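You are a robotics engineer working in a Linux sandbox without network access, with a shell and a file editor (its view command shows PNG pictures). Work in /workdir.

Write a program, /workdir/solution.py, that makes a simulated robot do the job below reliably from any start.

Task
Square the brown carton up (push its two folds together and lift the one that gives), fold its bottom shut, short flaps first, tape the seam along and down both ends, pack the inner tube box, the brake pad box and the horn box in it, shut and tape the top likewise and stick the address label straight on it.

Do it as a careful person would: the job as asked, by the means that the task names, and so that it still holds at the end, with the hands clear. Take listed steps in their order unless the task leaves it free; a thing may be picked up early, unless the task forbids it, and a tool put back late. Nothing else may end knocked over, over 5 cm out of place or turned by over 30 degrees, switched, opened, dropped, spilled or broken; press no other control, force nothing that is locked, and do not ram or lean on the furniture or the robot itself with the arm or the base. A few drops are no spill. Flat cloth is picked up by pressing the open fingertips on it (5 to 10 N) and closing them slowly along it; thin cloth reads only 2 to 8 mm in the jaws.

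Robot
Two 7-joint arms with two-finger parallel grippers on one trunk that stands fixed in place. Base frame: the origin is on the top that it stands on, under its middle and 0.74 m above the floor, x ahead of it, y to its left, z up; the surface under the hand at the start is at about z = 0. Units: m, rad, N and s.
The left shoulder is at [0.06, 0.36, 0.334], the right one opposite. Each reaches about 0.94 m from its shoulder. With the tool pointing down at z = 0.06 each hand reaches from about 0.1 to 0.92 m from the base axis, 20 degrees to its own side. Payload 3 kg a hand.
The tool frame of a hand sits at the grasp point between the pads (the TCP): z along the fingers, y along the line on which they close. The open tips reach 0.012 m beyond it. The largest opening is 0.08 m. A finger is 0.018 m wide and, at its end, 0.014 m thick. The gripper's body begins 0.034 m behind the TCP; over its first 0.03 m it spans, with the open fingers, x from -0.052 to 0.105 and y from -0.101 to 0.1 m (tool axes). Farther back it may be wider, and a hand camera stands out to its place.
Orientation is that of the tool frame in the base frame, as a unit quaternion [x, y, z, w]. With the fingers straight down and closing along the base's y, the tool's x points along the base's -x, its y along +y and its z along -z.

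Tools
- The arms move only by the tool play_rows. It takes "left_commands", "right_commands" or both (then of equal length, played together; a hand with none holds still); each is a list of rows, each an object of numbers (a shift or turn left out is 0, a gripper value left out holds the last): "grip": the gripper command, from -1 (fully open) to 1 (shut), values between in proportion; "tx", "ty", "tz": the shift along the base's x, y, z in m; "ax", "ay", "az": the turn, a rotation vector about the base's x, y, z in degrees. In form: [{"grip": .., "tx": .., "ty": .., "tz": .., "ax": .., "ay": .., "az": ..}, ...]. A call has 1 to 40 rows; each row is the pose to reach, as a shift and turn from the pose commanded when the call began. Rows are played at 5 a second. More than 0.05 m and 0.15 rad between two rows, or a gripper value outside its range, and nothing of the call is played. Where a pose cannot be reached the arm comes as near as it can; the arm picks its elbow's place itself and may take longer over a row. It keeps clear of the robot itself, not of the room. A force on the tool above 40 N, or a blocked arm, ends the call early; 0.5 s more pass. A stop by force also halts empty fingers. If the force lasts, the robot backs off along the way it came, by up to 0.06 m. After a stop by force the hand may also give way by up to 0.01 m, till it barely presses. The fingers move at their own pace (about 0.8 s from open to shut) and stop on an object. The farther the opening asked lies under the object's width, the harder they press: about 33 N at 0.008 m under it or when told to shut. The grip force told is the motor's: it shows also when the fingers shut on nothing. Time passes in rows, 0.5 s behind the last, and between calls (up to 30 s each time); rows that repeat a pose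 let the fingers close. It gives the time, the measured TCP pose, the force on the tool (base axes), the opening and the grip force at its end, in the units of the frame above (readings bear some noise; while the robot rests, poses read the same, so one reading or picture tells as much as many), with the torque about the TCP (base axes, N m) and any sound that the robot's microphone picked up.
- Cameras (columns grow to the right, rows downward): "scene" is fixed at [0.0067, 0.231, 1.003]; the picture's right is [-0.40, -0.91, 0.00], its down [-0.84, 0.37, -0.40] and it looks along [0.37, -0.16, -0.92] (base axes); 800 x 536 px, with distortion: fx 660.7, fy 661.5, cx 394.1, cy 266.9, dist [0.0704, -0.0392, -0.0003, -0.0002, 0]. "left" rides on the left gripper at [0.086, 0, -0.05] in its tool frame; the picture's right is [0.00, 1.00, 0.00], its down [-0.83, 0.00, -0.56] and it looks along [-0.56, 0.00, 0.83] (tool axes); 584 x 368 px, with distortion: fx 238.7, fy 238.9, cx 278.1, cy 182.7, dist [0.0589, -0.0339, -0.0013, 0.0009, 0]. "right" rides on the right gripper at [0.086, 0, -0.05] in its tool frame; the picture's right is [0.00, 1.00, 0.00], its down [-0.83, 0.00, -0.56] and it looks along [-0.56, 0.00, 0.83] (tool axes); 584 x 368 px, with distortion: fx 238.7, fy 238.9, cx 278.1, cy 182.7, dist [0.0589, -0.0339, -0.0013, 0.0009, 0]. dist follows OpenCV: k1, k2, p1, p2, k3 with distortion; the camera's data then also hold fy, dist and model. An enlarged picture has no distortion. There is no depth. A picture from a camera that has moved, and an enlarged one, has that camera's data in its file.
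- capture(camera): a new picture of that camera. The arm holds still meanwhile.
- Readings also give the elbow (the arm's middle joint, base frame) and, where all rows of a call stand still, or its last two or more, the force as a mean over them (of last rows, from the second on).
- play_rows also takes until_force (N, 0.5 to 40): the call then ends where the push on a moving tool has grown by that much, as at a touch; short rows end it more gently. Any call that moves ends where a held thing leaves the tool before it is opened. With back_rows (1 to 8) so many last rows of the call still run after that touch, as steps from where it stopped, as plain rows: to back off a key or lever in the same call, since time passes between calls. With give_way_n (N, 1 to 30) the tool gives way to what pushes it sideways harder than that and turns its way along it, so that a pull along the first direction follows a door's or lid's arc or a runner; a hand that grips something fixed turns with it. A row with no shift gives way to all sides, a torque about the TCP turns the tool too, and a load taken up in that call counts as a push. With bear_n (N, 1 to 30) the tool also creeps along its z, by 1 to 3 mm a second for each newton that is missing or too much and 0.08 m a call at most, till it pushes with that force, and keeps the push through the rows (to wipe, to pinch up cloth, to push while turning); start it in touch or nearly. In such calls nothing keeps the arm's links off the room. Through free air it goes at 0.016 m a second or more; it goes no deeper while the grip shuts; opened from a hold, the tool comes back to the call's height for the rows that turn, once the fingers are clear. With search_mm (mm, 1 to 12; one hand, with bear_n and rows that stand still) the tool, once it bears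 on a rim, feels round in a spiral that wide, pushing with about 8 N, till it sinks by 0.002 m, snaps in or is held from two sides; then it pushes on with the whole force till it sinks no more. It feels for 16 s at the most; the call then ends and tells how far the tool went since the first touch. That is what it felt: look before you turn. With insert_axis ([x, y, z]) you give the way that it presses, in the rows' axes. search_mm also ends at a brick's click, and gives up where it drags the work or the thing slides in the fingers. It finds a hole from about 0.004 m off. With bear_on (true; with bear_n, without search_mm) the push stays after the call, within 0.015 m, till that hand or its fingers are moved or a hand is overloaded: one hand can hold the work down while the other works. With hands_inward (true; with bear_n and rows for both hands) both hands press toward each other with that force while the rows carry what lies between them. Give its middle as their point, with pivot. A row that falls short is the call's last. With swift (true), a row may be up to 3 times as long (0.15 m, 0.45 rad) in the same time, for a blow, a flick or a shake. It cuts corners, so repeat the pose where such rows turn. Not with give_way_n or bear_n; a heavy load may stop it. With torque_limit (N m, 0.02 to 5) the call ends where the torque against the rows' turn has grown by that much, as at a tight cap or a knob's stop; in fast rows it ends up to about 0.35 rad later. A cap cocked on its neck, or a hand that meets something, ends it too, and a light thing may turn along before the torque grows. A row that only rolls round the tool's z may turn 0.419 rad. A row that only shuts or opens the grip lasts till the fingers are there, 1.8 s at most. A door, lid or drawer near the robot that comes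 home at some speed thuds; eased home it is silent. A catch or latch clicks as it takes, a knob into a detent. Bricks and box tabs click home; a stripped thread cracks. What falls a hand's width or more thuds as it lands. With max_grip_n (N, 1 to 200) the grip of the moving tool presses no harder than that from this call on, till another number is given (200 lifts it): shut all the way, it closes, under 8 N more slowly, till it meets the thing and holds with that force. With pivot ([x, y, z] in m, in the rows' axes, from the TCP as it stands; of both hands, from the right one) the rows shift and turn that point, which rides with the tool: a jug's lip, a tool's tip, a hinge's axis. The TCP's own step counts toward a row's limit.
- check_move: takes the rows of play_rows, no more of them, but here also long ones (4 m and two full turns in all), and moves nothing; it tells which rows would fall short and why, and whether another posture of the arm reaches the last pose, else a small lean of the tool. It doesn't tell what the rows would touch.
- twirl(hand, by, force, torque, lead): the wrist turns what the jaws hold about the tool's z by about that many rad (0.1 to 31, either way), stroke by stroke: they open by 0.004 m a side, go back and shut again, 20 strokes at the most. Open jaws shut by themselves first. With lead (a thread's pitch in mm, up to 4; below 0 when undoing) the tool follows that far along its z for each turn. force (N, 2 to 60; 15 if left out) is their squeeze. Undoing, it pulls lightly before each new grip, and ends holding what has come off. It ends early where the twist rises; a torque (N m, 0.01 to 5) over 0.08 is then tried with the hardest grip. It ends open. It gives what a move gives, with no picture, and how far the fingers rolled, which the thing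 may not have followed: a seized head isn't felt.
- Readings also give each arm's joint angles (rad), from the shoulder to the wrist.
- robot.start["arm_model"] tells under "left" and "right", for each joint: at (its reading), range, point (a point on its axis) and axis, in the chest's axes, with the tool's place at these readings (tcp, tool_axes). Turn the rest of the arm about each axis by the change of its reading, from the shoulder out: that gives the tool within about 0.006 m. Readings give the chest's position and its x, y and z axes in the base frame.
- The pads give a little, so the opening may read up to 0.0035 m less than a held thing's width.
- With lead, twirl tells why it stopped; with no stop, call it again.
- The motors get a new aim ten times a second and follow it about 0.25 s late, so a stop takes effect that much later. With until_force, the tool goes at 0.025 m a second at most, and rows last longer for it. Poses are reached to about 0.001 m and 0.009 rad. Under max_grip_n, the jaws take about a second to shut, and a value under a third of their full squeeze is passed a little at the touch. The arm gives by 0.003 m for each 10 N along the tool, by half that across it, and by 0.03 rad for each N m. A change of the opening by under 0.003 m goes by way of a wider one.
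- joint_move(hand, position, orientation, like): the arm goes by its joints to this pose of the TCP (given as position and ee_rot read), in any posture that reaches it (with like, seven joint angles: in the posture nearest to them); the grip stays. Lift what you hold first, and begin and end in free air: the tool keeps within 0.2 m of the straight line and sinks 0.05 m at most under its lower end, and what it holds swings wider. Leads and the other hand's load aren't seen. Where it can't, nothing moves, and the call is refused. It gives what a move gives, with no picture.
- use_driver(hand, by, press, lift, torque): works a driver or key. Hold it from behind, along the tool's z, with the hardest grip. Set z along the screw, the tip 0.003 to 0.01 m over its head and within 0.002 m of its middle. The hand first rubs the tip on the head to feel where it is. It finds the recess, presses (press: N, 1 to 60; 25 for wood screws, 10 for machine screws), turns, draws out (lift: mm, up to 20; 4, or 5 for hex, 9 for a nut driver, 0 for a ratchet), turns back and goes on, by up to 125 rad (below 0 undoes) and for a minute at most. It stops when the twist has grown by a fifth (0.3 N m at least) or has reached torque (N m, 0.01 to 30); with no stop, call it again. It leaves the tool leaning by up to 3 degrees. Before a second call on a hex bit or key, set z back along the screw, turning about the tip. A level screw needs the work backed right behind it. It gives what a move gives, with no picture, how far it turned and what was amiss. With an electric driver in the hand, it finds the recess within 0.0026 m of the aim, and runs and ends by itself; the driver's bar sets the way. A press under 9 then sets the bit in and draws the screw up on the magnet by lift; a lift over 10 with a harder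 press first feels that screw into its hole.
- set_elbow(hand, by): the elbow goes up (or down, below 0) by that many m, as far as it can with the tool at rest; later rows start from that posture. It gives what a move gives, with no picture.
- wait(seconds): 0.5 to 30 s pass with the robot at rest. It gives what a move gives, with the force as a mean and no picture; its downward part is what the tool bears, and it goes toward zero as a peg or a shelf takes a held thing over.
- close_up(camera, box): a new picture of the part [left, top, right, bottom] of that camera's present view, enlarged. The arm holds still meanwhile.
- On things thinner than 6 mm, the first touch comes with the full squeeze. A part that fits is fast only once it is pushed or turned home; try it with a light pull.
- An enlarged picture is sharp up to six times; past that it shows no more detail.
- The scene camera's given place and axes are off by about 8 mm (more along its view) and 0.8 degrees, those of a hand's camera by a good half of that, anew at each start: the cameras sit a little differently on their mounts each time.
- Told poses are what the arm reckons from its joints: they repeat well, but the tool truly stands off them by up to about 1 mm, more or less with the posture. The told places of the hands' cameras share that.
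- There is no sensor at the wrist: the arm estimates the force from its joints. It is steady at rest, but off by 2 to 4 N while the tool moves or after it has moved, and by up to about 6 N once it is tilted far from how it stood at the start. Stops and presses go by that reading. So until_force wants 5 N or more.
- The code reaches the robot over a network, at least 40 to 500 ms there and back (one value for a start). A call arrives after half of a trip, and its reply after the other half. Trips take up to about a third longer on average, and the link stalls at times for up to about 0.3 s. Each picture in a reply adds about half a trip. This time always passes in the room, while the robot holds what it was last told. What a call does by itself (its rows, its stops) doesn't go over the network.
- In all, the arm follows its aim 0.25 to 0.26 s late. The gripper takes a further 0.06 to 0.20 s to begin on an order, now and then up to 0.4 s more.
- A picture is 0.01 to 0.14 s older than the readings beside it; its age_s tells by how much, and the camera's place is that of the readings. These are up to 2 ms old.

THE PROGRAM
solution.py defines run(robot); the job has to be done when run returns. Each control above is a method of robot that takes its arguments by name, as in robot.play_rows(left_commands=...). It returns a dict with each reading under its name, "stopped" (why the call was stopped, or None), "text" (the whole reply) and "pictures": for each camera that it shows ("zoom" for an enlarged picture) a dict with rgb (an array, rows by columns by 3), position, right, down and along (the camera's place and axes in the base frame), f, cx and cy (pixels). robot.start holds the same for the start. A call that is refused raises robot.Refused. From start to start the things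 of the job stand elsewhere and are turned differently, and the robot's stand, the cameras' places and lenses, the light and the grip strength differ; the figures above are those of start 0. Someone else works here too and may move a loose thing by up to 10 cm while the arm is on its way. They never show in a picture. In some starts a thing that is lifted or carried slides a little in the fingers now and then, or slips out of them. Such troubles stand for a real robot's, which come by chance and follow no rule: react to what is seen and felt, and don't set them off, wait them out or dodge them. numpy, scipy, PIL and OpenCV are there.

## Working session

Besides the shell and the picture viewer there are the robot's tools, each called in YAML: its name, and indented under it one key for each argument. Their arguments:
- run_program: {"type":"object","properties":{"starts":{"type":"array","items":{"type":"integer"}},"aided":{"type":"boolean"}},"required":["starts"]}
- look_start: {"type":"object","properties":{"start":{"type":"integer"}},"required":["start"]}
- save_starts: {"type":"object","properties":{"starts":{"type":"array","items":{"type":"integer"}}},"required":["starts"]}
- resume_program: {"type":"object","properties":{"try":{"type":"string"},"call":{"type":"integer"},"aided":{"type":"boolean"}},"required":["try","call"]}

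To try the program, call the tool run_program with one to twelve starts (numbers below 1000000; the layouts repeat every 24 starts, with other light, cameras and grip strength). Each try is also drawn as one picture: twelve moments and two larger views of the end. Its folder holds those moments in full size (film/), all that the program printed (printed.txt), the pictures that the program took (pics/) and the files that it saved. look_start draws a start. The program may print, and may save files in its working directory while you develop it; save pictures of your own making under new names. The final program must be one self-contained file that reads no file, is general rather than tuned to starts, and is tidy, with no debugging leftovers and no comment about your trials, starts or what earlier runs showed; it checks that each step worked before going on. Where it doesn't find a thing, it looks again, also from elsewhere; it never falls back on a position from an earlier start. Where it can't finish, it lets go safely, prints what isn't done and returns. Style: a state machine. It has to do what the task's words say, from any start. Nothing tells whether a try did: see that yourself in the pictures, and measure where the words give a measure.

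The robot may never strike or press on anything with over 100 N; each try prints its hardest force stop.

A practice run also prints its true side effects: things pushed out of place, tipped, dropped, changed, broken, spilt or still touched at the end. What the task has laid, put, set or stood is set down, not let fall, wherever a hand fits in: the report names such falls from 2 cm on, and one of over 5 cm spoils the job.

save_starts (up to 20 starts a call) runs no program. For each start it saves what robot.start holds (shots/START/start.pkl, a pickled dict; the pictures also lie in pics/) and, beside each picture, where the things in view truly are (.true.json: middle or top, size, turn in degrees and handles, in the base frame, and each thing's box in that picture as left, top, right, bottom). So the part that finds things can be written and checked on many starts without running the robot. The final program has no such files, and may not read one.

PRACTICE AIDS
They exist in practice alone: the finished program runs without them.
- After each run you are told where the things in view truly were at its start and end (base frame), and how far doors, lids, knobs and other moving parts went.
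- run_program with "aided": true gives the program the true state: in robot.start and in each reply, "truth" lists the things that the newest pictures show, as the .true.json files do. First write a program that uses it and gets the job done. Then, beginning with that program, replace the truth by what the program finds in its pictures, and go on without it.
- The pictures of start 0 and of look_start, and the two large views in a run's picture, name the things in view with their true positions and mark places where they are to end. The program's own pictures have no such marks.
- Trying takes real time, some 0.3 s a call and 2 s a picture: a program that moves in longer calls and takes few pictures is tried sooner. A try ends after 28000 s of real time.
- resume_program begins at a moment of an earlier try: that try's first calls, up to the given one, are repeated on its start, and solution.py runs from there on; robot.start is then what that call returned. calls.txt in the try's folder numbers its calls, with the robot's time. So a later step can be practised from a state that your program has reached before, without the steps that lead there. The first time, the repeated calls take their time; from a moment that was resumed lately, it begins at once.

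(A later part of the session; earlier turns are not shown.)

```bash
cd /workdir; sed -n 331,620p src/job.py; cat src/dev.py
```

```text
        self.follow(plan, (2, 0.03), (3, 0.01), (4, 0.003))
        if min(self.force("left") @ -carton.along, self.force("right") @ carton.along) < 3 and carton.corner < 10:
            raise Trouble("the fingers missed the folds")
        lifted = len(plan["left"])
        self.follow({h: path[3:] for h, path in plan.items()}, (lifted - 4, 0.006), (lifted - 3, 0.03),
                    (lifted + 1, 0.006, CREASING), (None, 0.015))
        middle = carton.p + (shift - 0.08 * math.cos(rad(carton.corner))) * carton.along
        others = [Carton(middle + 0.08 * math.cos(rad(a)) * carton.along, carton.R, a) for a in (FLAT, 20, 45, 65)]
        if self.expect(Carton(middle, carton.R, 86), *others).corner < 78:
            raise Trouble("the carton did not stay square")
        return "invert"

    def quarter_turn(self, R, places, leans):
        def ways(start):
            return [(goal, plan) for goal in (start.resting(x * X, R) for x in places)
                    for plan in turn_plans(start, goal, leans)]

        self.make_way(lambda carton: [plan for _, plan in ways(carton)], (0.33, 0.3, SPOT[0]), 0.002)
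        start, options = self.carton, ways(self.carton)
        plan = self.begin_on_carton([plan for _, plan in options], tries=20, enough=0.02)
        self.follow(plan, (2, 0.02), (3, 0.006), (4, 0.01), (-6, 0.02), (-2, 0.007), (-1, 0.008), (None, 0.03))
        self.turned(next(goal for goal, option in options if option is plan), start)

    def turned(self, goal, start):
        if abs(self.expect(goal, start).R[2] @ goal.R[2]) < 0.9:
            raise Trouble("the carton did not turn over")

    def invert(self):
        if not self.carton.standing:
            self.quarter_turn(INVERTED, SPOT[:1], (0, 10, 20, -10))
        return "spread_long"

    def spread(self, kind):
        till, rest = SPREAD[kind]
        plan = self.begin_on_carton(spread_plans(self.carton, kind, till), whole=True)
        self.follow(plan, (2, 0.02), (9, 0.005, CREASING), (None, 0.015))
        if self.expect(self.carton.folded(**{kind: rest}), self.carton).pair(kind).max() > rest + 15:
            raise Trouble("the %s flaps did not stay open" % kind)

    def spread_long(self):
        self.centre()
        self.spread("long")
        return "spread_short" if self.carton.end and self.to_pack else "fold_short"

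    def spread_short(self):
        self.centre()
        self.spread("short")
        return "pack"

    def fold_short(self):
        self.centre(within=0.025)
        till, rest = OVERFOLD[self.carton.end]
        plan = self.begin_on_carton(short_plans(self.carton, till), whole=True)
        self.follow(plan, (2, 0.02), (-2, 0.005, CREASING), (None, 0.02))
        if self.expect(self.carton.folded(short=rest), self.carton).pair("short").min() < 40:
            raise Trouble("the short flaps did not stay in")
        return "fold_long"

    def fold_long(self):
        self.centre()
        self.make_way(lambda carton: [{"right": tape_path(carton)}], (0.262, 0.25))
        carton = self.carton
        limits = dict(touching=("carton",), instead={"carton": carton.body()})
        gun_ways = [self.choose([{"right": path}], GUN.solids, limits["instead"], shared=7, idle=HOLDING)[2]
                    for path in (gun_path(self.things["gun"]), tape_path(carton))]
        if not all(gun_ways):
            raise Trouble("the gun is out of reach")
        later = {"left": swept("right", np.concatenate([way["right"][:10] for way in gun_ways]), gun_load())}
        near = self.choose(near_plans(carton), later=later, **limits)[2]
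        plan = self.begin_on_carton(far_plans(carton), whole=True, later={"right": near and swept("left", near["left"])})
        self.follow(plan, (2, 0.01), (11, 0.004), (None, 0.025))
        self.busy = {"right"}
        plan = self.approach(near_plans(carton), -0.005, later=later, **limits)
        self.follow(plan, (2, 0.02), (-3, 0.004), (-1, 0.01), (None, 0.003))
        self.note("carton", carton.folded(short=90, long=90))
        self.busy = {"left"}
        self.go(right=self.aim["right"].moved(0.08 * Z + 0.04 * X), step=0.02)
        if not self.flaps_shut(("right",), carton.folded(short=90)):
            raise Trouble("the long flaps did not close")
        return "tape"

    def bring_gun(self):
        """Carry the gun to the carton's left end; gives the hand's pose on it, which changes if its head sinks."""
        grip, sunk = GRIP, 0.0
        for _ in range(3):
            self.approach([{"right": tape_path(self.carton, grip)}], -0.015, shared=10, instead={"carton": self.carton.body()})
            grown = 1 - self.handle_seen / max(self.handle_width("right", GRIP), 0.001)
            before, sunk = sunk, 0.8 * grown + 0.3 * grown ** 2
            if not -0.25 < sunk < 0.5:
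                break
            grip = Pose(GRIP.p, turn(Y, -sunk) @ GRIP.R)
            self.load["right"] = gun_load(grip)
            if abs(sunk - before) < 0.08:
                return grip
        raise Trouble("the gun has turned in the fingers")

    def start_tape(self, grip):
        """Stick the tape to the left end wall and roll it up and onto the top; corrects the grip by what is felt."""
        legs = tape_legs(self.carton, grip)
        self.go(right=legs["come"], step=0.02, hold=3)
        free, self.heard = self.force("right"), ""
        for deeper in np.outer((0, 0.002, 0.004, 0.006), self.carton.along):
            self.go(right=legs["stick"][0].moved(deeper), step=0.005, hold=3)
            if "rip" in self.heard:
                break
        else:
            raise Trouble("the tape did not take hold")
        self.go(right=[pose.moved(deeper) for pose in legs["climb"]] + legs["round"], step=0.008)
        for _ in range(6):
            self.go(right=tape_legs(self.carton, grip)["press"], step=0.004, hold=3)
            excess = self.force("right")[2] - free[2] - ROLLER_PRESS
            if abs(excess) < 4:
                return self.go(right=tape_legs(self.carton, grip)["start"], step=0.008)
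            grip.p[0] -= excess / 4500
        raise Trouble("the roller does not bear on the carton")

    def tape(self):
        self.find("gun", ("right",))
        self.fetch_gun("right")
        grip = self.bring_gun()
        self.start_tape(grip)
        legs = tape_legs(self.carton, grip)
        self.busy = {"right"}
        self.lift("left")
        self.park("left")
        self.go(right=legs["cross"], step=0.01, spin=0.05, hold=2)
        self.hold_carton()
        self.go(right=legs["descend"], step=0.006, spin=0.05, hold=1)
        self.heard = ""
        self.go(right=legs["cut"], step=0.008, spin=0.04, hold=1)
        if "snap" not in self.heard:
            self.go(right=gun_pose(self.carton, grip, 0.127, -0.055, 62), step=0.002, spin=0.03, hold=2)
        if "snap" not in self.heard:
            raise Trouble("the tape was not cut")
        self.go(right=legs["leave"], left=self.aim["left"].moved(0.08 * Z), step=0.02)
        self.busy = set()
        self.lay_gun("right", None if self.carton.end else WORK_ZONE)
        return "check_tape"

    def check_tape(self):
        if not self.flaps_shut(HANDS):
            raise Trouble("the flaps have come open")
        self.note("carton", self.carton.folded(short=90, long=90))
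        if not all(self.taped(hand) for hand in HANDS):
            raise Trouble("the tape does not cover the seam and both ends")
        return "label" if self.carton.end else "lay_down"

    def lay_down(self):
        if self.carton.standing and not self.carton.end:
            self.centre()
            self.quarter_turn(ON_BACK, (0.29, 0.31), (70, 80, 60))
        return "stand_up"

    def stand_up(self):
        if self.carton.standing:
            return "spread_long" if self.carton.end else "lay_down"
        self.make_way(lambda carton: tip_plans(carton, carton.resting(SPOT, UPRIGHT)), (0.29, 0.262, 0.25))
        start, goal = self.carton, self.carton.resting(SPOT, UPRIGHT)
        self.follow(self.begin_on_carton(tip_plans(start, goal)), (3, 0.015), (-2, 0.01), (None, 0.025))
        self.turned(goal, start)
        return "spread_long"

    def pack(self):
        self.centre(within=0.03)
        name = self.to_pack[0]
        if not self.packable(name, self.find(name, ("left",)), 0.003):
            self.move_box([name], WORK_ZONE)
            return "pack"
        hand = self.pick_box(name, [(0, PACKING[name][3], 0)])
        plan = self.begin("carton", pack_plans(self.carton, name, self.things[name], hand), -0.005, instead={"carton": None})
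        self.follow(plan, (2, 0.025), (3, 0.01))
        self.release(hand, gap(self.width(hand) + 0.01))
        self.go(**{hand: plan[hand][1]}, step=0.01)
        self.go(**{hand: plan[hand][0]})
        self.find("carton")
        if not self.in_carton(name):
            raise Trouble("the %s is not in the carton" % name)
        self.to_pack.pop(0)
        return "pack" if self.to_pack else "fold_short"

    def label(self):
        self.centre(within=0.025)
        label, carton = self.find("label", ("left",)), self.carton
        scooping = dict(touching=label.solids, enough=0.015)
        laying = dict(touching=("carton",), instead={"carton": carton.body()}, enough=0.015)
        hand, face = max(itertools.product(HANDS, (1, -1)), key=lambda way: min(
            self.choose(scoop_plans(label, *way), **scooping)[0], self.choose(lay_plans(carton, *way), **laying)[0]))
        plan = self.begin("label", scoop_plans(label, hand, face), -0.005, **scooping)
        self.follow(plan, (2, 0.02), (8, 0.004), (9, 0.005), (None, 0.02))
        self.load[hand] = [(0, 0, z, 0.04) for z in (0.03, 0.08)]
        plan = self.approach(lay_plans(carton, hand, face), -0.005, **laying)
        self.follow(plan, (5, 0.005), (6, 0.02), (7, 0.003), (10, 0.005), (None, 0.02))
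        self.load[hand] = []
        across = (plan[hand][0].p - carton.p) @ carton.across
        self.stuck = self.find_stuck(LABEL.placed(carton.top(0, across, 0.001), turn(Z, carton.yaw + math.pi / 2)))
        return "press_label"

    def press_label(self):
        label = self.stuck
        plan = self.approach(press_plans(label), -0.005, touching=("carton",))
        self.follow(plan, (2, 0.02), (-1, 0.004), (None, 0.03))
        skew = math.degrees(self.find_stuck(label).yaw - self.find("carton").yaw) - 90
        if abs(skew) > 8:
            print("The label is %.0f degrees off straight." % abs(skew))
        return "put_back"

    def put_back(self):
        """Bring the gun back to its own place, from which the carton may have to give way."""
        if self.at_home(self.find("gun", ("right",)), 0.043):
            return "finish"
        self.centre(vec(0.29, max(self.gun_home.at(-0.187, 0.0335, 0)[1] + 0.27, self.carton.p[1]), 0))
        self.forget("gun")
        hand = max(HANDS[::-1], key=lambda h: min(self.choose(gun_down_plans(h, places), enough=0.008, tries=25)[0]
                                                  for places in (self.home_places(), [self.things["gun"]])))
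        self.note("gun", self.things["gun"])
        self.fetch_gun(hand)
        self.lay_gun(hand)
        if not self.at_home(self.find("gun", ("right",)), 0.043):
            raise Trouble("the gun is not back in its place")
        return "finish"

    def finish(self):
        for hand in HANDS:
            self.park(hand)
        return "done"

    def recover(self):
        """Get the hands clear, look for what they have lost, put down what they hold, and look at the carton anew."""
        for hand in HANDS:
            if hand in self.held and self.width(hand) < 0.008:
                name, pose = self.held.pop(hand), self.pose(hand)
                thing, R = self.things[name], pose.R @ self.holding[hand].R.T
                p = pose.p - R @ self.holding[hand].p
                self.note(name, thing.placed((*p[:2], thing.p[2]), turn(Z, math.atan2(R[1, 0], R[0, 0]))))
                self.lost.append(name)
            if hand not in self.held:
                self.load[hand] = []
                self.grip(hand, gap(self.width(hand) + 0.02))
        self.busy = set()
        heights = {h: np.interp(self.aim[h].p[2], (0.1, 0.2, 0.4, 0.5), (0.18, 0.1, 0.09, 0)) for h in HANDS}
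        self.move(**{h: self.aim[h].moved(heights[h] * Z) for h in HANDS}, step=0.02)
        try:
            if self.things:
                block = self.carton.block()
                self.blocks["carton"] = Block(block.p, block.R, block.size + 0.1)
                self.find("carton", [h for h in HANDS if h not in self.held], self.carton.mishaps())
        finally:
            for hand, name in list(self.held.items()):
                if name == "gun":
                    self.lay_gun(hand, WORK_ZONE)
                else:
                    self.set_box_down(hand, WORK_ZONE)
        while self.lost:
            name = self.lost.pop()
            self.find(name, others=self.things[name].mishaps())

    def step(self, state):
        return getattr(self, state)()

    def run(self, state="survey"):
        failures, shaken = collections.Counter(), False
        for _ in range(MOST_STEPS):
            try:
                if shaken:
                    self.recover()
                state, shaken = self.step(state), False
            except (Trouble, self.robot.Refused) as trouble:
                print("%s: %s" % (state, trouble))
                failures[state] += 1
                if failures[state] > 3:
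                    break
                state, shaken = RETRY.get(state, state), True
            if state == "done":
                return
        with contextlib.suppress(Trouble, self.robot.Refused):
            self.recover()
        print("Not done: the step %s and those after it." % state)


def run(robot):
    Job(robot).run()


# ---- development only ----
import sys, pickle as _pk, traceback as _tb, base64 as _b64, zlib as _zl, time as _time, os as _os
np.set_printoptions(precision=0, suppress=True, linewidth=200)
RESUME=None; STOP=None; LOUD=(); QUIET=False
_print=print
def print(*a):
    if QUIET:
        with open('log.txt','a') as f: _print(*a,file=f)
    if not QUIET or not str(a[0])[0].isdigit(): _print(' '.join(map(str,a))[:110] if QUIET else ' '.join(map(str,a)))
class Logged:
    def __init__(s,robot):
        s._r=robot; s.start=robot.start; s.Refused=robot.Refused; s.dry=getattr(type(robot),'dry_',False); s.n=0
        s.log=[('start',{},{k:v for k,v in robot.start.items() if k!='pictures'})]; s.T={t['name']:t for t in robot.start.get('truth',[])}
    def __getattr__(s,n):
        def call(**k):
            try: r=getattr(s._r,n)(**k)
            except s.Refused as e:
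                ('no way there' in str(e) or print('  REFUSED',n,k.get('hand',''),str(e)[:70])); s.log.append(('refused',k,{})); raise
            s.n+=1; s.log.append((n,k,{q:v for q,v in r.items() if q!='pictures'}))
            for t in r.get('truth',[]): s.T[t['name']]=dict(t,n=s.n)
            return r
        return call
def fit_carton(T):
    T={n[13:]:t for n,t in T.items() if n.startswith('brown carton')}
    al=[T[n]['now'] if n!='back wall' else 180-T[n]['now'] for n in ('left wall','right wall','back wall') if n in T]
    al=rad(np.mean(al)) if al else rad(88); d=vec(math.cos(al),0,math.sin(al)); o=vec(-d[2],0,d[0])
    W={'front':vec(0,0,0),'left':vec(-.115,0,.002)+.08*d+.002*o,'right':vec(.115,0,.002)+.08*d-.002*o,'back':vec(0,0,.004)+.16*d}
    A,B=[],[]; F=np.full((2,4),np.nan)
    for w,p in W.items():
        n='' if w=='front' else w+' wall'
        if n in T: A.append(p); B.append(T[n]['centre'])
        for e,s in (('top',1),('bottom',-1)):
            n='%s %s flap'%(w,e)
            if n in T: A.append(p+Y*s*(.051 if w in ('front','back') else .047)); B.append(T[n]['pivot']); F[int(s>0),('right','back','left','front').index(w)]=T[n]['now']
    A,B=np.array(A),np.array(B)
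    if len(A)<3 or np.linalg.matrix_rank(A-A.mean(0),1e-3)<2: return None
    R=Rot.align_vectors(B-B.mean(0),A-A.mean(0))[0].as_matrix()
    return B.mean(0)-R@A.mean(0)+R@(vec(0,0,.002)+.08*d),R,math.degrees(al),F
def why(a,total,index,plan,tracks,touching=(),instead=None,**k):
    blocks={n:b for n,b in {**a.blocks,**(instead or {})}.items() if b is not None}
    s='#%d %.0f'%(index,1e3*total)
    if total>=.0149: return s
    s+=(' apart %.0f arms %.0f'%(1e3*hands_apart(plan),1e3*arms_apart(tracks['left'],tracks['right'],a.load).min()) if len(plan)>1 else '')
    for hand,Q in tracks.items():
        room=clearances(hand,Q,blocks,None if len(plan)>1 or 'shared' in k else a.others(hand) if other(hand) in a.busy else balls(other(hand),PARKED,FINGER_BALLS)[:2],a.load[hand])
        n=min(room,key=lambda n:room[n].min()); hr=hand_room(dense(plan)[hand],blocks,touching); h=min(hr,key=hr.get)
        s+=' |%s %s %.0f@%d/%d'%(hand[0],n,1e3*room[n].min(),room[n].argmin(),len(Q))+(' %s %.0f'%(h[5:],1e3*hr[h]) if hr[h]<.006 else '')
    return s
TRUE={'gun':'red tape gun','label':'address label','stuck label':'address label','leaflet':'carton leaflet'}
VIEWS=[]; FINDS=[]; _vi=View.__init__
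def _vrec(s,picture,camera,centres,radii):
    _vi(s,picture,camera,centres,radii); VIEWS.append((camera,np.float32(centres),np.float32(radii)))
View.__init__=_vrec
class Dev(Job):
    line=''; state=''
    def say(s,t): s.line+=' '+t
    def flush(s):
        if s.line: print(s.line)
        s.line=''
    def choose(s,options,*a,**k):
        r=Job.choose(s,options,*a,**k)
        if sys._getframe(1).f_code.co_name=='approach': s.say('['+(why(s,r[0],options.index(r[1]),*r[1:],**k) if r[1] else 'no plan')+']')
        return r
    def playable(s,*a):
        r=Job.playable(s,*a); r or s.say('UNPLAYABLE '+str(s.robot.log[-1][2].get('text'))[:160]); return r
    def release(s,hand,grip):
        s.say('put%s'%(s.aim[hand].p[:2]*100)); Job.release(s,hand,grip)
    def grasp(s,hand,name,*k):
        s.say(hand[0]+'-'+name[:4]); Job.grasp(s,hand,name,*k); s.robot.dry or s.say('w%.1f'%(1e3*s.width(hand)))
    def cdesc(s,c):
        t='(%.0f,%.0f,%.0f a%.0f m%.2f)'%(*c.p[:2]*1e3,math.degrees(c.yaw)+90,c.corner,c.match)
        f=fit_carton({n:t for n,t in s.robot.T.items() if t.get('n',0)>=s.robot.n-8}) if not s.robot.dry else None
        if f:
            t+=' err(%.1f,%.1f,%.1f,%.1f a%.0f)'%(*(c.p-f[0])*1e3,math.degrees(rotvec(c.R@f[1].T)[2]),c.corner-f[2])
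            if abs(c.R[2,1])>.5: t+=' fl%s/%s'%(c.flaps[c.end],f[3][c.end])
        elif abs(c.R[2,1])>.5 and not s.robot.dry: t+=' fl%s'%c.flaps[c.end]
        return ' '.join(t.replace('.]',']').replace('. ',' ').split())
    def find(s,name,hands=HANDS,others=()):
        if s.robot.dry: s.views_of(name,hands); return s.things[name]
        i=len(VIEWS); rec=[s.state,name,freeze(s.things[name]),[freeze(o) for o in others],i]; FINDS.append(rec)
        try: t=Job.find(s,name,hands,others)
        finally: rec+=[len(VIEWS),dict(s.robot.T),s.robot.n]
        q=s.robot.T.get(TRUE.get(name,name))
        if name=='carton': s.say(s.cdesc(t))
        elif q: s.say('%s err(%.1f,%.1f,%.0f) m%.2f'%(name[:5],*1e3*(((t.at(-.1415,.0505,0) if name=='gun' else t.p)-q['centre'])@t.R)[:2],(math.degrees(t.yaw)-q['yaw']+90)%180-90,t.match))
        else: s.say('%s m%.2f'%(name[:5],t.match))
        return t
    def handle_width(s,hand,grip):
        if s.robot.dry: return .0215
        w=Job.handle_width(s,hand,grip)
        q=s.robot.T['red tape gun']; p=s.pose(hand); G=p.R@GRIP.R.T; o=p.p-G@GRIP.p; c=(q['centre']-o)@G; h=(q['handles'][0]-o)@G
        s.say('hw%.1f(x%.1f z%.1f a%.1f)'%(1e3*w,1e3*(c[0]+.1415),500*(c[2]+h[2]),math.degrees((h[2]-c[2])/.093))); return w
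    def taped(s,hand): return s.robot.dry or Job.taped(s,hand)
    def in_carton(s,name): return s.robot.dry or Job.in_carton(s,name)
    def find_stuck(s,guess):
        if s.robot.dry: return guess
        t=Job.find_stuck(s,guess); q=s.robot.T['address label']; c=s.carton
        s.say('stuck m%.2f err%s true(%.0f,%.0f,%.0f y%.0f t%s)'%(t.match,1e3*(t.p-q['centre']),*1e3*(q['centre']-c.top())@np.array([c.along,c.across,Z]).T,q['yaw']-math.degrees(c.yaw),q.get('tilt'))); return t
    def picture(s,hand): return None if s.robot.dry else Job.picture(s,hand)
    def confirm(s,name,hands):
        if not s.robot.dry: Job.confirm(s,name,hands)
    def survey_table(s):
        if not s.robot.dry: Job.survey_table(s); return s.say('ends%s'%(100*np.array(s.ends)))
        s.tour(SURVEY); s.blocks={}; T=s.robot.T
        for n,(m,*_) in SEARCH.items():
            q=T[TRUE.get(n,'brown carton' if n=='carton' else n)]; R=turn(Z,rad(q['yaw'])); p=vec(*q['centre'][:2],m.p[2])+R@{'carton':vec(.08,0,0),'gun':vec(.1415,-.0505,0)}.get(n,0*X); s.note(n,m.placed(p,R))
        e=max(s.things['leaflet'].p[1]+.58,max(s.things[n].p[1] for n in [*BOXES,'label'])+.08); s.ends=[e-1.2,e]
    def go(s,**how):
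        if s.robot.dry: s.robot._r.job=s
        try: Job.go(s,**how)
        finally:
            if s.state in LOUD and not s.robot.dry:
                t=' '.join('%s%s'%(h[0],s.force(h)) for h in HANDS if h in how); f=fit_carton({t['name']:t for t in s.reply.get('truth',[])})
                if f: t+=' c%s %.0f a%.0f %s'%(f[0]*1e3,math.degrees(math.atan2(f[1][1,0],f[1][0,0]))+90,f[2],f[3][int(f[1][2,1]>0)] if abs(f[1][2,1])>.5 else '')
                s.say('\n    '+' '.join(t.replace('.]',']').replace('. ',' ').split())+' '+str(s.reply.get('heard',''))[:20])
    def step(s,state):
        s.flush(); s.state=state; s.line='%d %s:'%(s.robot.n+s.base,state)
        if state==STOP: s.flush(); return 'done'
        if not s.robot.dry:
            keep={k:v for k,v in s.__dict__.items() if k in ('things','blocks','load','busy','held','holding','ends','stuck','gun_home','to_pack','handle_seen','cameras','aim','bare_map')}
            s.saved[s.robot.n+s.base]=(state,freeze(keep))
        try: return Job.step(s,state)
        except Exception as e: s.last=str(e); raise
        finally: s.flush()
    def recover(s):
        if s.robot.dry or ONCE and 'have moved' not in s.last and 'slipped' not in s.last and 'left the tool' not in s.last: raise RuntimeError('no recovery')
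        Job.recover(s)
ONCE=False
def freeze(o):
    if isinstance(o,dict): return {k:freeze(v) for k,v in o.items()}
    if isinstance(o,(Thing,Block,Pose,Camera)): return ('@',type(o).__name__,freeze(o.__dict__))
    return copy.deepcopy(o)
def thaw(o):
    if isinstance(o,dict): return {k:thaw(v) for k,v in o.items()}
    if isinstance(o,tuple) and len(o)==3 and isinstance(o[0],str) and o[0]=='@':
        n=globals()[o[1]].__new__(globals()[o[1]]); n.__dict__.update(thaw(o[2]))
        if o[1]=='Carton': n.standing=abs(n.R[2,1])>.5
        return n
    return o
def run(robot):
    L=Logged(robot); a=Dev(L); a.saved={}; a.base=0; state='survey'
    if RESUME:
        a.base,state,keep=_pk.loads(_zl.decompress(_b64.b64decode(RESUME))); a.__dict__.update(thaw(keep)); a.sync()
    try: a.run(state)
    except Exception as e:
        a.flush(); f=_tb.extract_tb(e.__traceback__); print('CRASH',repr(e),[(x.name,x.lineno) for x in f[-4:]] if 'no recovery' not in str(e) else '')
    finally:
        a.flush(); QUIET and _print('END',a.state,L.n,a.reply.get('clock'))
        if not L.dry: _pk.dump(L.log,open('log.pkl','wb')); _pk.dump(a.saved,open('states.pkl','wb')); _pk.dump(([([h for h in HANDS if a.cameras[h] is c][0],x,r) for c,x,r in VIEWS],FINDS,freeze(a.cameras)),open('views.pkl','wb'))
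```

```bash
cd /workdir; cat src/look.py src/things.py; cat tmp/dry.py; cat tmp/all.sh tmp/sm.py
```

```text
# The views of the whole table: the hand, the point looked at, the side that the camera stands on and its tilt.
SURVEY = [("right", (0.33, -0.38), 180, -5), ("right", (0.28, -0.2), 0, 27), ("right", (0.32, -0.05), -90, 25),
          ("right", (0.34, -0.05), 180, 15), ("left", (0.33, 0.45), 180, -5), ("left", (0.28, 0.3), 0, 27),
          ("left", (0.32, 0.1), 90, 25), ("left", (0.34, 0.05), 180, 15)]
SECOND_SURVEY = [("right", (0.35, -0.5), 90, 20), ("right", (0.25, -0.15), -45, 30), ("right", (0.25, 0.15), -30, 25),
                 ("left", (0.3, 0.58), -90, 15), ("left", (0.15, 0.35), 30, 35), ("left", (0.42, 0.3), 90, 20)]
# Where each thing is searched for: its model, the region's middle and reach, and the turns that it may have.
SEARCH = {"carton": (Carton(0 * Z, LYING, FLAT), (0.3, 0), (0.2, 0.35), range(-45, 46, 5)),
          "gun": (GUN, (0.47, -0.35), (0.25, 0.35), range(-90, 91, 5)),
          "leaflet": (LEAFLET.placed(0 * Z, LYING), (0.61, 0), (0.09, 0.3), range(-20, 21, 4)),
          "label": (LABEL.placed(LABEL.p, LYING), (0.42, 0.33), (0.18, 0.3), range(-50, 51, 5)),
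          **{name: (model, (0.27, 0.25), (0.3, 0.5), range(0, 180, 10)) for name, model in BOXES.items()}}
FOUND = 0.4


def apart(one, two):
    return np.linalg.norm(one.p - two.p) + 0.08 * np.linalg.norm(rotvec(one.R @ two.R.T))


def settle_flaps(views, carton):
    """The carton with each upper flap at the angle that the views bear out, however far from the expected one."""
    for step in np.eye(8)[4:]:
        options = [carton.varied(step * (angle - step[4:] @ carton.flaps[carton.end])) for angle in range(-90, 91, 15)]
        best = max(options, key=lambda option: cover(views, option))
        if cover(views, best) > cover(views, carton) + 12:
            carton = max(fit(views, [best])[0], carton, key=lambda c: c.match - 0.02 * (c is carton))
    return carton


class Looker(Mover):
    """Arms that find the things with their hand cameras and keep track of them."""

    def __init__(self, robot):
        super().__init__(robot)
        self.cameras = {h: Camera() for h in HANDS}
        self.things, self.doubted, self.views = {}, {}, []
        self.ends = [0.0, 0.0]

    @property
    def carton(self):
        return self.things["carton"]

    def note(self, name, thing):
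        self.things[name] = thing
        self.blocks.update(thing.blocks(name))

    def forget(self, name):
        """The thing no longer stands in the way."""
        for key in self.things[name].blocks(name):
            self.blocks.pop(key, None)

    def picture(self, hand):
        self.wait(0.5)
        hiding = [POLE]
        for h in HANDS:
            centres, radii, link = balls(h, self.joints(h), self.load[h])
            hiding.append(np.column_stack([centres, 1.1 * radii])[(link < 5) | (link == 7) | (h != hand)])
            pose, half = self.pose(h), self.width(h) / 2
            hiding.append([(*(pose.p + pose.R @ vec(0, side * (half + y), z)), radius) for side in (1, -1)
                           for y, z, radius in ((0.007, 0.002, 0.02), (0.016, -0.016, 0.02), (0.024, -0.032, 0.023))])
        hiding = np.concatenate(hiding)
        return View(self.robot.capture(camera=hand)["pictures"][hand], self.cameras[hand], hiding[:, :3], hiding[:, 3])

    def handle_width(self, hand, grip):
        """How wide the held gun's handle looks right under the camera; it grows as the gun's head sinks."""
        view, pose = self.picture(hand), self.pose(hand)
        grid = np.stack(np.meshgrid(np.arange(-0.268, -0.24, 0.002), grip.p[1] + np.arange(-0.025, 0.025, 1e-4), 0.015), -1)
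        pixels = view.project(pose.p + (grid[:, :, 0] - grip.p) @ grip.R @ pose.R.T)[0]
        red = view.read(view.colour("red"), pixels) > 0.5
        return 1e-4 * np.median(red[250:].cumprod(0).sum(0) + red[249::-1].cumprod(0).sum(0))

    def view(self, hand, target, side, tilt, distance, high=8):
        """A picture of target, as a list; it is empty if the hand can get to no place near that side."""
        options = [{hand: [view_pose(target, heading(side + d), k * tilt, far * distance, high)]}
                   for k, far in ((1, 1), (0.5, 1.2)) for d in (0, 20, -20, 45, -45, 75, -75)]
        room, plan, tracks = self.choose(options, tries=len(options))
        if room < 0.01:
            return []
        self.enter(plan, tracks)
        return [self.picture(hand)]

    def tour(self, stops):
        return [view for hand, xy, side, tilt in stops if hand not in self.busy
                for view in self.view(hand, vec(*xy, 0), side, tilt, 0.45, 0)]

    def seek(self, views, name, thing, reach, turns):
        """The thing's best place in the views, within reach of where it is given."""
        rival = {"brake pad box": "gun", "label": "leaflet"}.get(name)
        avoid = self.things[rival].blocks(rival).values() if rival in self.things else ()
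        return search(views, thing, reach, turns, avoid)

    def seek_anywhere(self, views, name, model):
        _, middle, reach, turns = SEARCH[name]
        return self.seek(views, name, model.placed((*middle, model.p[2]), model.R), reach, turns)

    def survey_table(self):
        """Find all the things, and learn the cameras' colours and mounts from the same pictures."""
        views, self.things = [], {}
        for stops in (SURVEY, SECOND_SURVEY):
            views += self.tour(stops)
            for camera in self.cameras.values():
                learn_table([view for view in views if view.camera is camera])
            for name, (model, *_) in SEARCH.items():
                self.things[name] = self.seek_anywhere(views, name, model)
            found = fit(views, list(self.things.values()), list(self.cameras.values()), (12, 8, 8, 5, 5, 3, 2, 2))
            missing = [name for name, thing in zip(SEARCH, found) if thing.match < (0.2 if name == "leaflet" else FOUND)]
            if not missing:
                self.blocks = {}
                for name, thing in zip(SEARCH, found):
                    self.note(name, thing)
                return self.measure_table(views)
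        raise Trouble("not found: " + ", ".join(missing))

    def views_of(self, name, hands):
        thing = self.things[name]
        target, distance = (thing.p + 0.03 * Z, 0.38) if name == "carton" else (thing.block().p, 0.3)
        stops = [(h, side * np.sign(SHOULDER[h][1])) for side in (60, -20, -100, 150) for h in hands]
        stops += [(h, side) for side in (0, 90, -90) for h in HANDS if h not in hands and h not in self.busy]
        views = (view for hand, side in stops for view in self.view(hand, target, side, 28, distance))
        return list(itertools.islice(views, 2))

    def find(self, name, hands=HANDS, others=()):
        """Look at a thing where it should be, or may be like one of the others; failing that, all over the table."""
        thing = self.things[name]
        views = self.views_of(name, hands)
        turns = range(0, 180, 10) if name in BOXES else range(-40, 41, 5)
        fits = [fit(views, [guess])[0] for guess in (thing, *others)]
        if views and max(found.match for found in fits) < 0.85:
            fits += [fit(views, [self.seek(views, name, guess, (0.11, 0.11), turns)])[0] for guess in (thing, *others)]
        best = max(fits, key=lambda found: found.match - 0.04 * (found is not fits[0]))
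        for stops in (SURVEY, SECOND_SURVEY):
            if best.match < FOUND:
                views += self.tour(stops)
                best = max((fit(views, [self.seek_anywhere(views, name, guess)])[0] for guess in (thing, *others)),
                           key=lambda t: t.match)
        if best.match < FOUND:
            raise Trouble("the %s is not to be seen" % name)
        if name == "carton" and best.standing:
            best = settle_flaps(views, best)
        self.note(name, best)
        self.views = views
        return best

    def taped(self, hand):
        """Whether tape, which is warmer in colour than card, covers this hand's half of the seam and the end below it."""
        carton, end = self.carton, -np.sign(SHOULDER[hand][1])
        seam = [carton.top(end * along) for along in np.linspace(0, 0.11, 8)]
        wall = [carton.top(end * HALF[0], 0, -down) for down in np.linspace(0.012, 0.032, 5)]
        for tilt in (45, 30):
            views = self.view(hand, carton.top(0.06 * end), -90 * end, tilt, 0.32)
            warmth = [share(views, "warmth", np.array(seam + wall) + across * carton.across)[0]
                      for across in (-0.055, 0.055, -0.004, 0.004)]
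            covered = np.minimum(*warmth[2:]) > np.mean(warmth[:2], 0) + 0.08
            if views and min(covered[:8].mean(), covered[8:].mean()) > 0.7:
                return True
        return False

    def in_carton(self, name):
        """Whether the last views show this box's colour inside the carton."""
        carton = self.carton
        inside = np.array([carton.top(along, across, -0.055) for along in np.arange(-0.1, 0.101, 0.005)
                           for across in np.arange(-0.07, 0.071, 0.005)])
        return max(share([view], BOXES[name].colour, inside)[0].sum() for view in self.views) > 10

    def find_stuck(self, guess):
        """The label on the carton's top."""
        views = self.views_of("carton", HANDS)
        label = fit(views, [search(views, guess, (0.05, 0.05), range(-30, 31, 3))])[0]
        if label.match < FOUND:
            raise Trouble("the label is not on the carton")
        return label

    def confirm(self, name, hands):
        """Make sure, from where these hands are now, that nobody has moved the thing.

        A doubt is dropped if the thing, looked for anew because of it, was found in the same place.
        """
        thing, views = self.things[name], [self.picture(hand) for hand in hands]
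        now = fit(views, [thing], spans=(24, 12, 8, 5, 3))[0]
        inner = np.array([thing.at(*part.mean(0) + 0.6 * (corner - part.mean(0))) for part in thing.parts for corner in part])
        filled, count = share(views, thing.edge, inner)
        moved = apart(now, thing) > 0.008 if now.match > FOUND else (filled * count).sum() < 0.6 * count.sum()
        if moved and (name not in self.doubted or apart(thing, self.doubted[name]) > 0.006):
            self.doubted[name] = thing
            raise Trouble("the %s seems to have moved" % name)

    def measure_table(self, views):
        """Find the table's two ends: where, beyond the outermost things, its colour ends."""
        ys = np.concatenate([thing.corners()[:, 1] for thing in self.things.values()])
        for k, (first, step) in enumerate(((ys.min(), -0.01), (ys.max(), 0.01))):
            outward = first + step * np.arange(40)
            taken, count = share(views, "not table", np.stack(np.meshgrid(np.arange(0.15, 0.5, 0.01), outward, 0), -1)[:, :, 0])
            bare = ((taken < 0.3) & (count > 0)).mean(1)
            self.ends[k] = outward[np.cumsum(bare - 0.45).argmax()]

    def on_table(self, points):
        return self.ends[0] + 0.035 < points[:, 1].min() and points[:, 1].max() < self.ends[1] - 0.025


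# The carton: half its outer length, height and width, its flaps' length, and how far out and up they are hinged.
HALF = vec(0.119, 0.053, 0.084)
FLAP, CARD = 0.0815, 0.004
HINGE = {"short": (0.117, 0.047), "long": (0.082, 0.051)}
FLAT = 2.0
# The carton's axes as it lies at first, stands on its top, lies on its back and stands on its bottom.
LYING, INVERTED, ON_BACK, UPRIGHT = (turn(Z, rad(-90)) @ turn(X, rad(a)) for a in (0, -90, 0, 90))


class Carton(Thing):
    """The carton: its middle, its axes (along, toward its top, across), the angle in its corners and those of its flaps.

    flaps[end][side] is 0 in line with the wall and 90 shut; end 0 is the bottom, and the sides face +x, +z, -x and -z.
    """

    def __init__(self, p, R, corner=90.0, flaps=np.zeros((2, 4))):
        self.corner, self.flaps = corner, np.array(flaps, float)
        slant = vec(math.cos(rad(corner)), 0, math.sin(rad(corner)))
        parts = []
        for side, sign in enumerate((1, 1, -1, -1)):
            middle, along, half = (0.08 * sign * slant, X, 0.115) if side % 2 else (0.115 * sign * X, slant, 0.08)
            out = np.cross(along, Y) * sign * (1 if side % 2 else -1)
            height = HINGE["long" if side % 2 else "short"][1]
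            wall = cuboid((-half - 0.001, 0, -height), (half + 0.001, CARD, height))
            parts.append(middle + wall @ np.array([along, out, Y]))
            for up, angle in zip((-Y, Y), np.radians(self.flaps[:, side])):
                way = up * math.cos(angle) - out * math.sin(angle)
                plate = cuboid((0.002 - half, -CARD / 2, 0), (half - 0.002, CARD / 2, FLAP))
                parts.append(middle + out * CARD / 2 + up * height + plate @ np.array([along, np.cross(along, way), way]))
        super().__init__(parts, "brown", None, p, R)
        self.p[2] -= self.corners()[:, 2].min()
        self.end, self.standing = int(self.R[2, 1] > 0), abs(self.R[2, 1]) > 0.5
        self.slack = vec(0.05, 0.05, 0.5, 0.1 if corner < 4 else 3, *[8 if self.standing else 0.5] * 4)

    def varied(self, change):
        flaps = self.flaps.copy()
        flaps[self.end] += change[4:]
        return Carton(self.p + vec(*change[:2], 0), turn(Z, change[2]) @ self.R, self.corner + change[3], flaps)

    @property
    def along(self):
        """The way of the seam, toward the robot's right."""
        return self.R[:, 0]

    @property
    def across(self):
        """The level way across the seam, away from the robot."""
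        return np.cross(Z, self.along)

    def top(self, along=0.0, across=0.0, over=0.0):
        return self.p + along * self.along + across * self.across + (HALF[1] + over) * Z

    def hinge(self, kind, out):
        return self.p + out * HINGE[kind][0] + Z * HINGE[kind][1]

    def pair(self, kind):
        return self.flaps[self.end, int(kind == "long")::2]

    def folded(self, **angles):
        """The carton with its upper short or long flaps at these angles."""
        flaps = self.flaps.copy()
        for kind, angle in angles.items():
            flaps[self.end, int(kind == "long")::2] = angle
        return Carton(self.p, self.R, self.corner, flaps)

    def body(self):
        """Its walls as a block, short of their rim."""
        return Block(self.p - 0.02 * Z, self.R, 2 * HALF)

    def resting(self, p, R, lift=0.0):
        """The carton at p and turned to R, with its lowest corner this high over the table."""
        new = Carton(p, R, self.corner, self.flaps)
        new.p[2] += lift
        return new

    def aligned(self, p):
        """The carton at p, square to the robot."""
        return self.resting(p, turn(Z, -self.yaw - math.pi / 2) @ self.R)

    def rolled(self, way, angle):
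        """The carton tipped by angle degrees toward way, over its lowest edge on that side."""
        block = self.block()
        edge = block.p * (1, 1, 0) + way * (np.abs(way @ block.R) @ block.size / 2)
        R = turn(np.cross(Z, way), rad(angle))
        return self.placed(edge + R @ (self.p - edge), R @ self.R)

    def mishaps(self):
        if self.standing or self.corner > 78:
            return [self.resting(self.p, turn(self.along, rad(angle)) @ self.R) for angle in (90, -90)]
        return [Carton(self.p, self.R, corner) for corner in (FLAT, 20, 45, 65, 86)]

    def between(self, goal, count, lift=0.0):
        """Stages from here to goal, both included, with the lowest corner this high over the table."""
        stages = [Pose(self.p, self.R).toward(Pose(goal.p, goal.R), t) for t in np.linspace(0, 1, count)]
        return [self.resting(stage.p, stage.R, lift) for stage in stages]


def disc(x, y, radius, z):
    angles = np.arange(12) * math.pi / 6
    return np.column_stack([x + radius * np.cos(angles), y + radius * np.sin(angles), np.full(12, z)])


def solid(low, high):
    return Block((vec(*low) + high) / 2, np.eye(3), vec(*high) - low)


class Box(Thing):
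    def __init__(self, size, colour):
        super().__init__([cuboid(-vec(*size) / 2, vec(*size) / 2)], colour, "not table", Z * size[2] / 2)
        self.size = size

    def mishaps(self):
        long, middle, short = sorted(self.size, reverse=True)
        boxes = [Box(size, self.colour) for size in ((long, middle, short), (long, short, middle), (middle, short, long))]
        return [box.placed((*self.p[:2], box.p[2]), self.R) for box in boxes]


BOXES = {"inner tube box": Box((0.105, 0.052, 0.05), "green"), "brake pad box": Box((0.07, 0.046, 0.03), "red"),
         "horn box": Box((0.075, 0.055, 0.045), "blue")}

# The tape gun lies on its side; its frame sits in the roller, with x along the handle. Its hub and handle are red.
GUN = Thing([disc(-0.103, 0.06, 0.038, 0.025), cuboid((-0.293, 0.023, -0.015), (-0.168, 0.0438, 0.015))], "red",
            p=0.029 * Z)
GUN.solids = {"gun roll": solid((-0.156, 0.007, -0.029), (-0.05, 0.113, 0.029)),
              "gun head": solid((-0.06, -0.012, -0.029), (0.013, 0.05, 0.029)),
              "gun handle": solid((-0.295, 0.02, -0.029), (-0.15, 0.047, 0.016))}

# The label's near end (-y) overhangs its feeder.
LABEL = Thing([cuboid((-0.038, -0.057, 0), (0.038, 0.057, 0.0002))], "white", p=0.0755 * Z)
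LABEL.solids = {"feeder": solid((-0.06, -0.036, -0.0755), (0.06, 0.085, 0)),
                "label": solid((-0.04, -0.058, -0.004), (0.04, -0.036, 0))}

# The leaflet leans back; the lower part of its face is enough to place it.
LEAFLET = Thing([np.array([(x, -0.095 + 0.608 * z, z) for x in (a, a + 0.042) for z in (0, 0.06)])
                 for a in np.arange(-0.21, 0.2, 0.042)], "white", "not table")
LEAFLET.beside = [(x, -0.11, 0) for x in np.linspace(-0.2, 0.2, 30)] + [(x, -0.08, 0.025) for x in (-0.23, 0.23)] * 6
LEAFLET.solids = {"leaflet": Block((0, 0.03, 0.102), turn(X, rad(58.7)), (0.43, 0.31, 0.1))}
"""Kinematic dry run of solution.py: python3 tmp/dry.py START"""
import sys,pickle,json,glob,numpy as np
g={'__name__':'sol'}; exec(compile(open(__import__('os').environ.get('SOL','/workdir/solution.py')).read(),'solution.py','exec'),g)
Rot=g['Rot']; Pose=g['Pose']
GUNS={}
class Robot:
    class Refused(Exception): pass
    dry_=True
    def __init__(s,n,log=None,call=None):
        s.start=pickle.load(open('/workdir/shots/%d/start.pkl'%n,'rb')); T={}
        for f in glob.glob('/workdir/shots/%d/pics/*.true.json'%n):
            for t in json.load(open(f))['things']: T[t['name']]=t
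        import lay2; T=lay2.things(n)
        if 'brown carton' not in T:
            q=T['brown carton inside']; a=np.radians(q['yaw']); T['brown carton']=dict(name='brown carton',centre=[q.get('centre',q.get('top'))[0]-.0445*np.sin(a),q.get('centre',q.get('top'))[1]+.0445*np.cos(a),0],yaw=q['yaw'])
        if 'red tape gun' not in T: T['red tape gun']=dict(centre=[.33,T['brown carton']['centre'][1]-.39,.029],yaw=0); print('(gun guessed)')
        for k in T: T[k]['name']=k
        s.start['truth']=list(T.values())
        if log:
            L=pickle.load(open(log+'/log.pkl','rb'))
            for e in L[:call%len(L)+1]: s.start.update(e[2])
        s.q={h:np.array(s.start[h+'_joint angles']) for h in g['HANDS']}; s.t=0; s.w={h:.08 for h in s.q}
        s.cmd={h:g['forward'](h,s.q[h]) for h in s.q}
    def rep(s,**k):
        r=dict(s.start); r.update(stopped=None,text='',clock=s.t,heard='rip snap',left_wrist_force=[0,15,0],right_wrist_force=[0,-15,0])
        for h in s.q:
            P=g['forward'](h,s.q[h]); r[h+'_position']=P.p.tolist(); r[h+'_ee_rot']=Rot.from_matrix(P.R).as_quat().tolist(); r[h+'_joint angles']=s.q[h].tolist(); r[h+'_width']=s.w[h]
        r.update(k); return r
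    def play_rows(s,left_commands=None,right_commands=None,swift=False,**o):
        extra={}
        for h,rows in (('left',left_commands),('right',right_commands)):
            if not rows: continue
            assert len(rows)<=40
            c=s.cmd[h]; last=c
            for i,r in enumerate(rows):
                P=Pose(c.p+[r.get(k,0) for k in ('tx','ty','tz')],Rot.from_rotvec(np.radians([r.get(k,0) for k in ('ax','ay','az')])).as_matrix()@c.R)
                k=3 if swift else 1
                if np.linalg.norm(P.p-last.p)>0.05*k or np.linalg.norm(g['rotvec'](P.R@last.R.T))>0.15*k: raise s.Refused('row too long')
                q=g['follow'](h,s.q[h][None],[P])[0,0]
                if (q>g['JOINT_HI']).any() or (q<g['JOINT_LO']-[0,0,0,0,0,.376,0]).any():
                    extra[h+' hand out of reach']=1; print('   short',h,i,np.round(s.q[h],2).tolist(),np.round(q,2).tolist()); last=g['forward'](h,s.q[h]); break
                s.q[h]=q; last=P
                if 'grip' in r: s.w[h]=max((r['grip']>0.9)*(0.022 if P.p[2]>.06 or s.job.state=='tape' or min(b.distance(P.p) for b in s.job.things['gun'].blocks('gun').values())<.01 else .048),(1-r['grip'])*.04)
            s.cmd[h]=last
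        s.t+=0.2*len(left_commands or right_commands)+.5
        return s.rep(**extra)
    def joint_move(s,hand,position,orientation,like=None):
        P=Pose(position,Rot.from_quat(orientation).as_matrix()); Q=g['postures'](hand,P,0.01); like=s.q[hand] if like is None else like
        s.q[hand]=Q[np.linalg.norm(Q-like,axis=1).argmin()]; s.cmd[hand]=P; s.t+=3; return s.rep()
    def __getattr__(s,n): return lambda **k:s.rep()
if __name__=='__main__':
    g['run'](Robot(int(sys.argv[1]),*([sys.argv[2],int(sys.argv[3])] if len(sys.argv)>2 else [])))
#!/bin/sh
# dry-run the given starts, two at a time
cd /workdir; for n in "$@"; do echo $n; done | OMP_NUM_THREADS=1 OPENBLAS_NUM_THREADS=1 xargs -P2 -I{} sh -c 'python3 tmp/dry.py {} > tmp/o{}.txt 2>&1'
import sys,re
# print only the weak or failing lines of dry runs
for n in sys.argv[2:]:
    L=open('/workdir/tmp/o%s.txt'%n).read().splitlines(); print('==',n,'moves',re.findall(r'([lr]-\w+)',' '.join(l for l in L if 'make_room' in l)),'| end:',L[-1][:60])
    for l in L:
        bad=[m for m in re.findall(r'\[#\d+ (-?\d+)([^\]]*)\]',l) if int(m[0])<int(sys.argv[1])]
        if bad: print('   ',l.split(':')[0],'; '.join(a+b for a,b in bad))
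        elif not re.match(r'\d+ \w+:',l) and 'CRASH' not in l and 'guessed' not in l: print('   ',l[:150])
```

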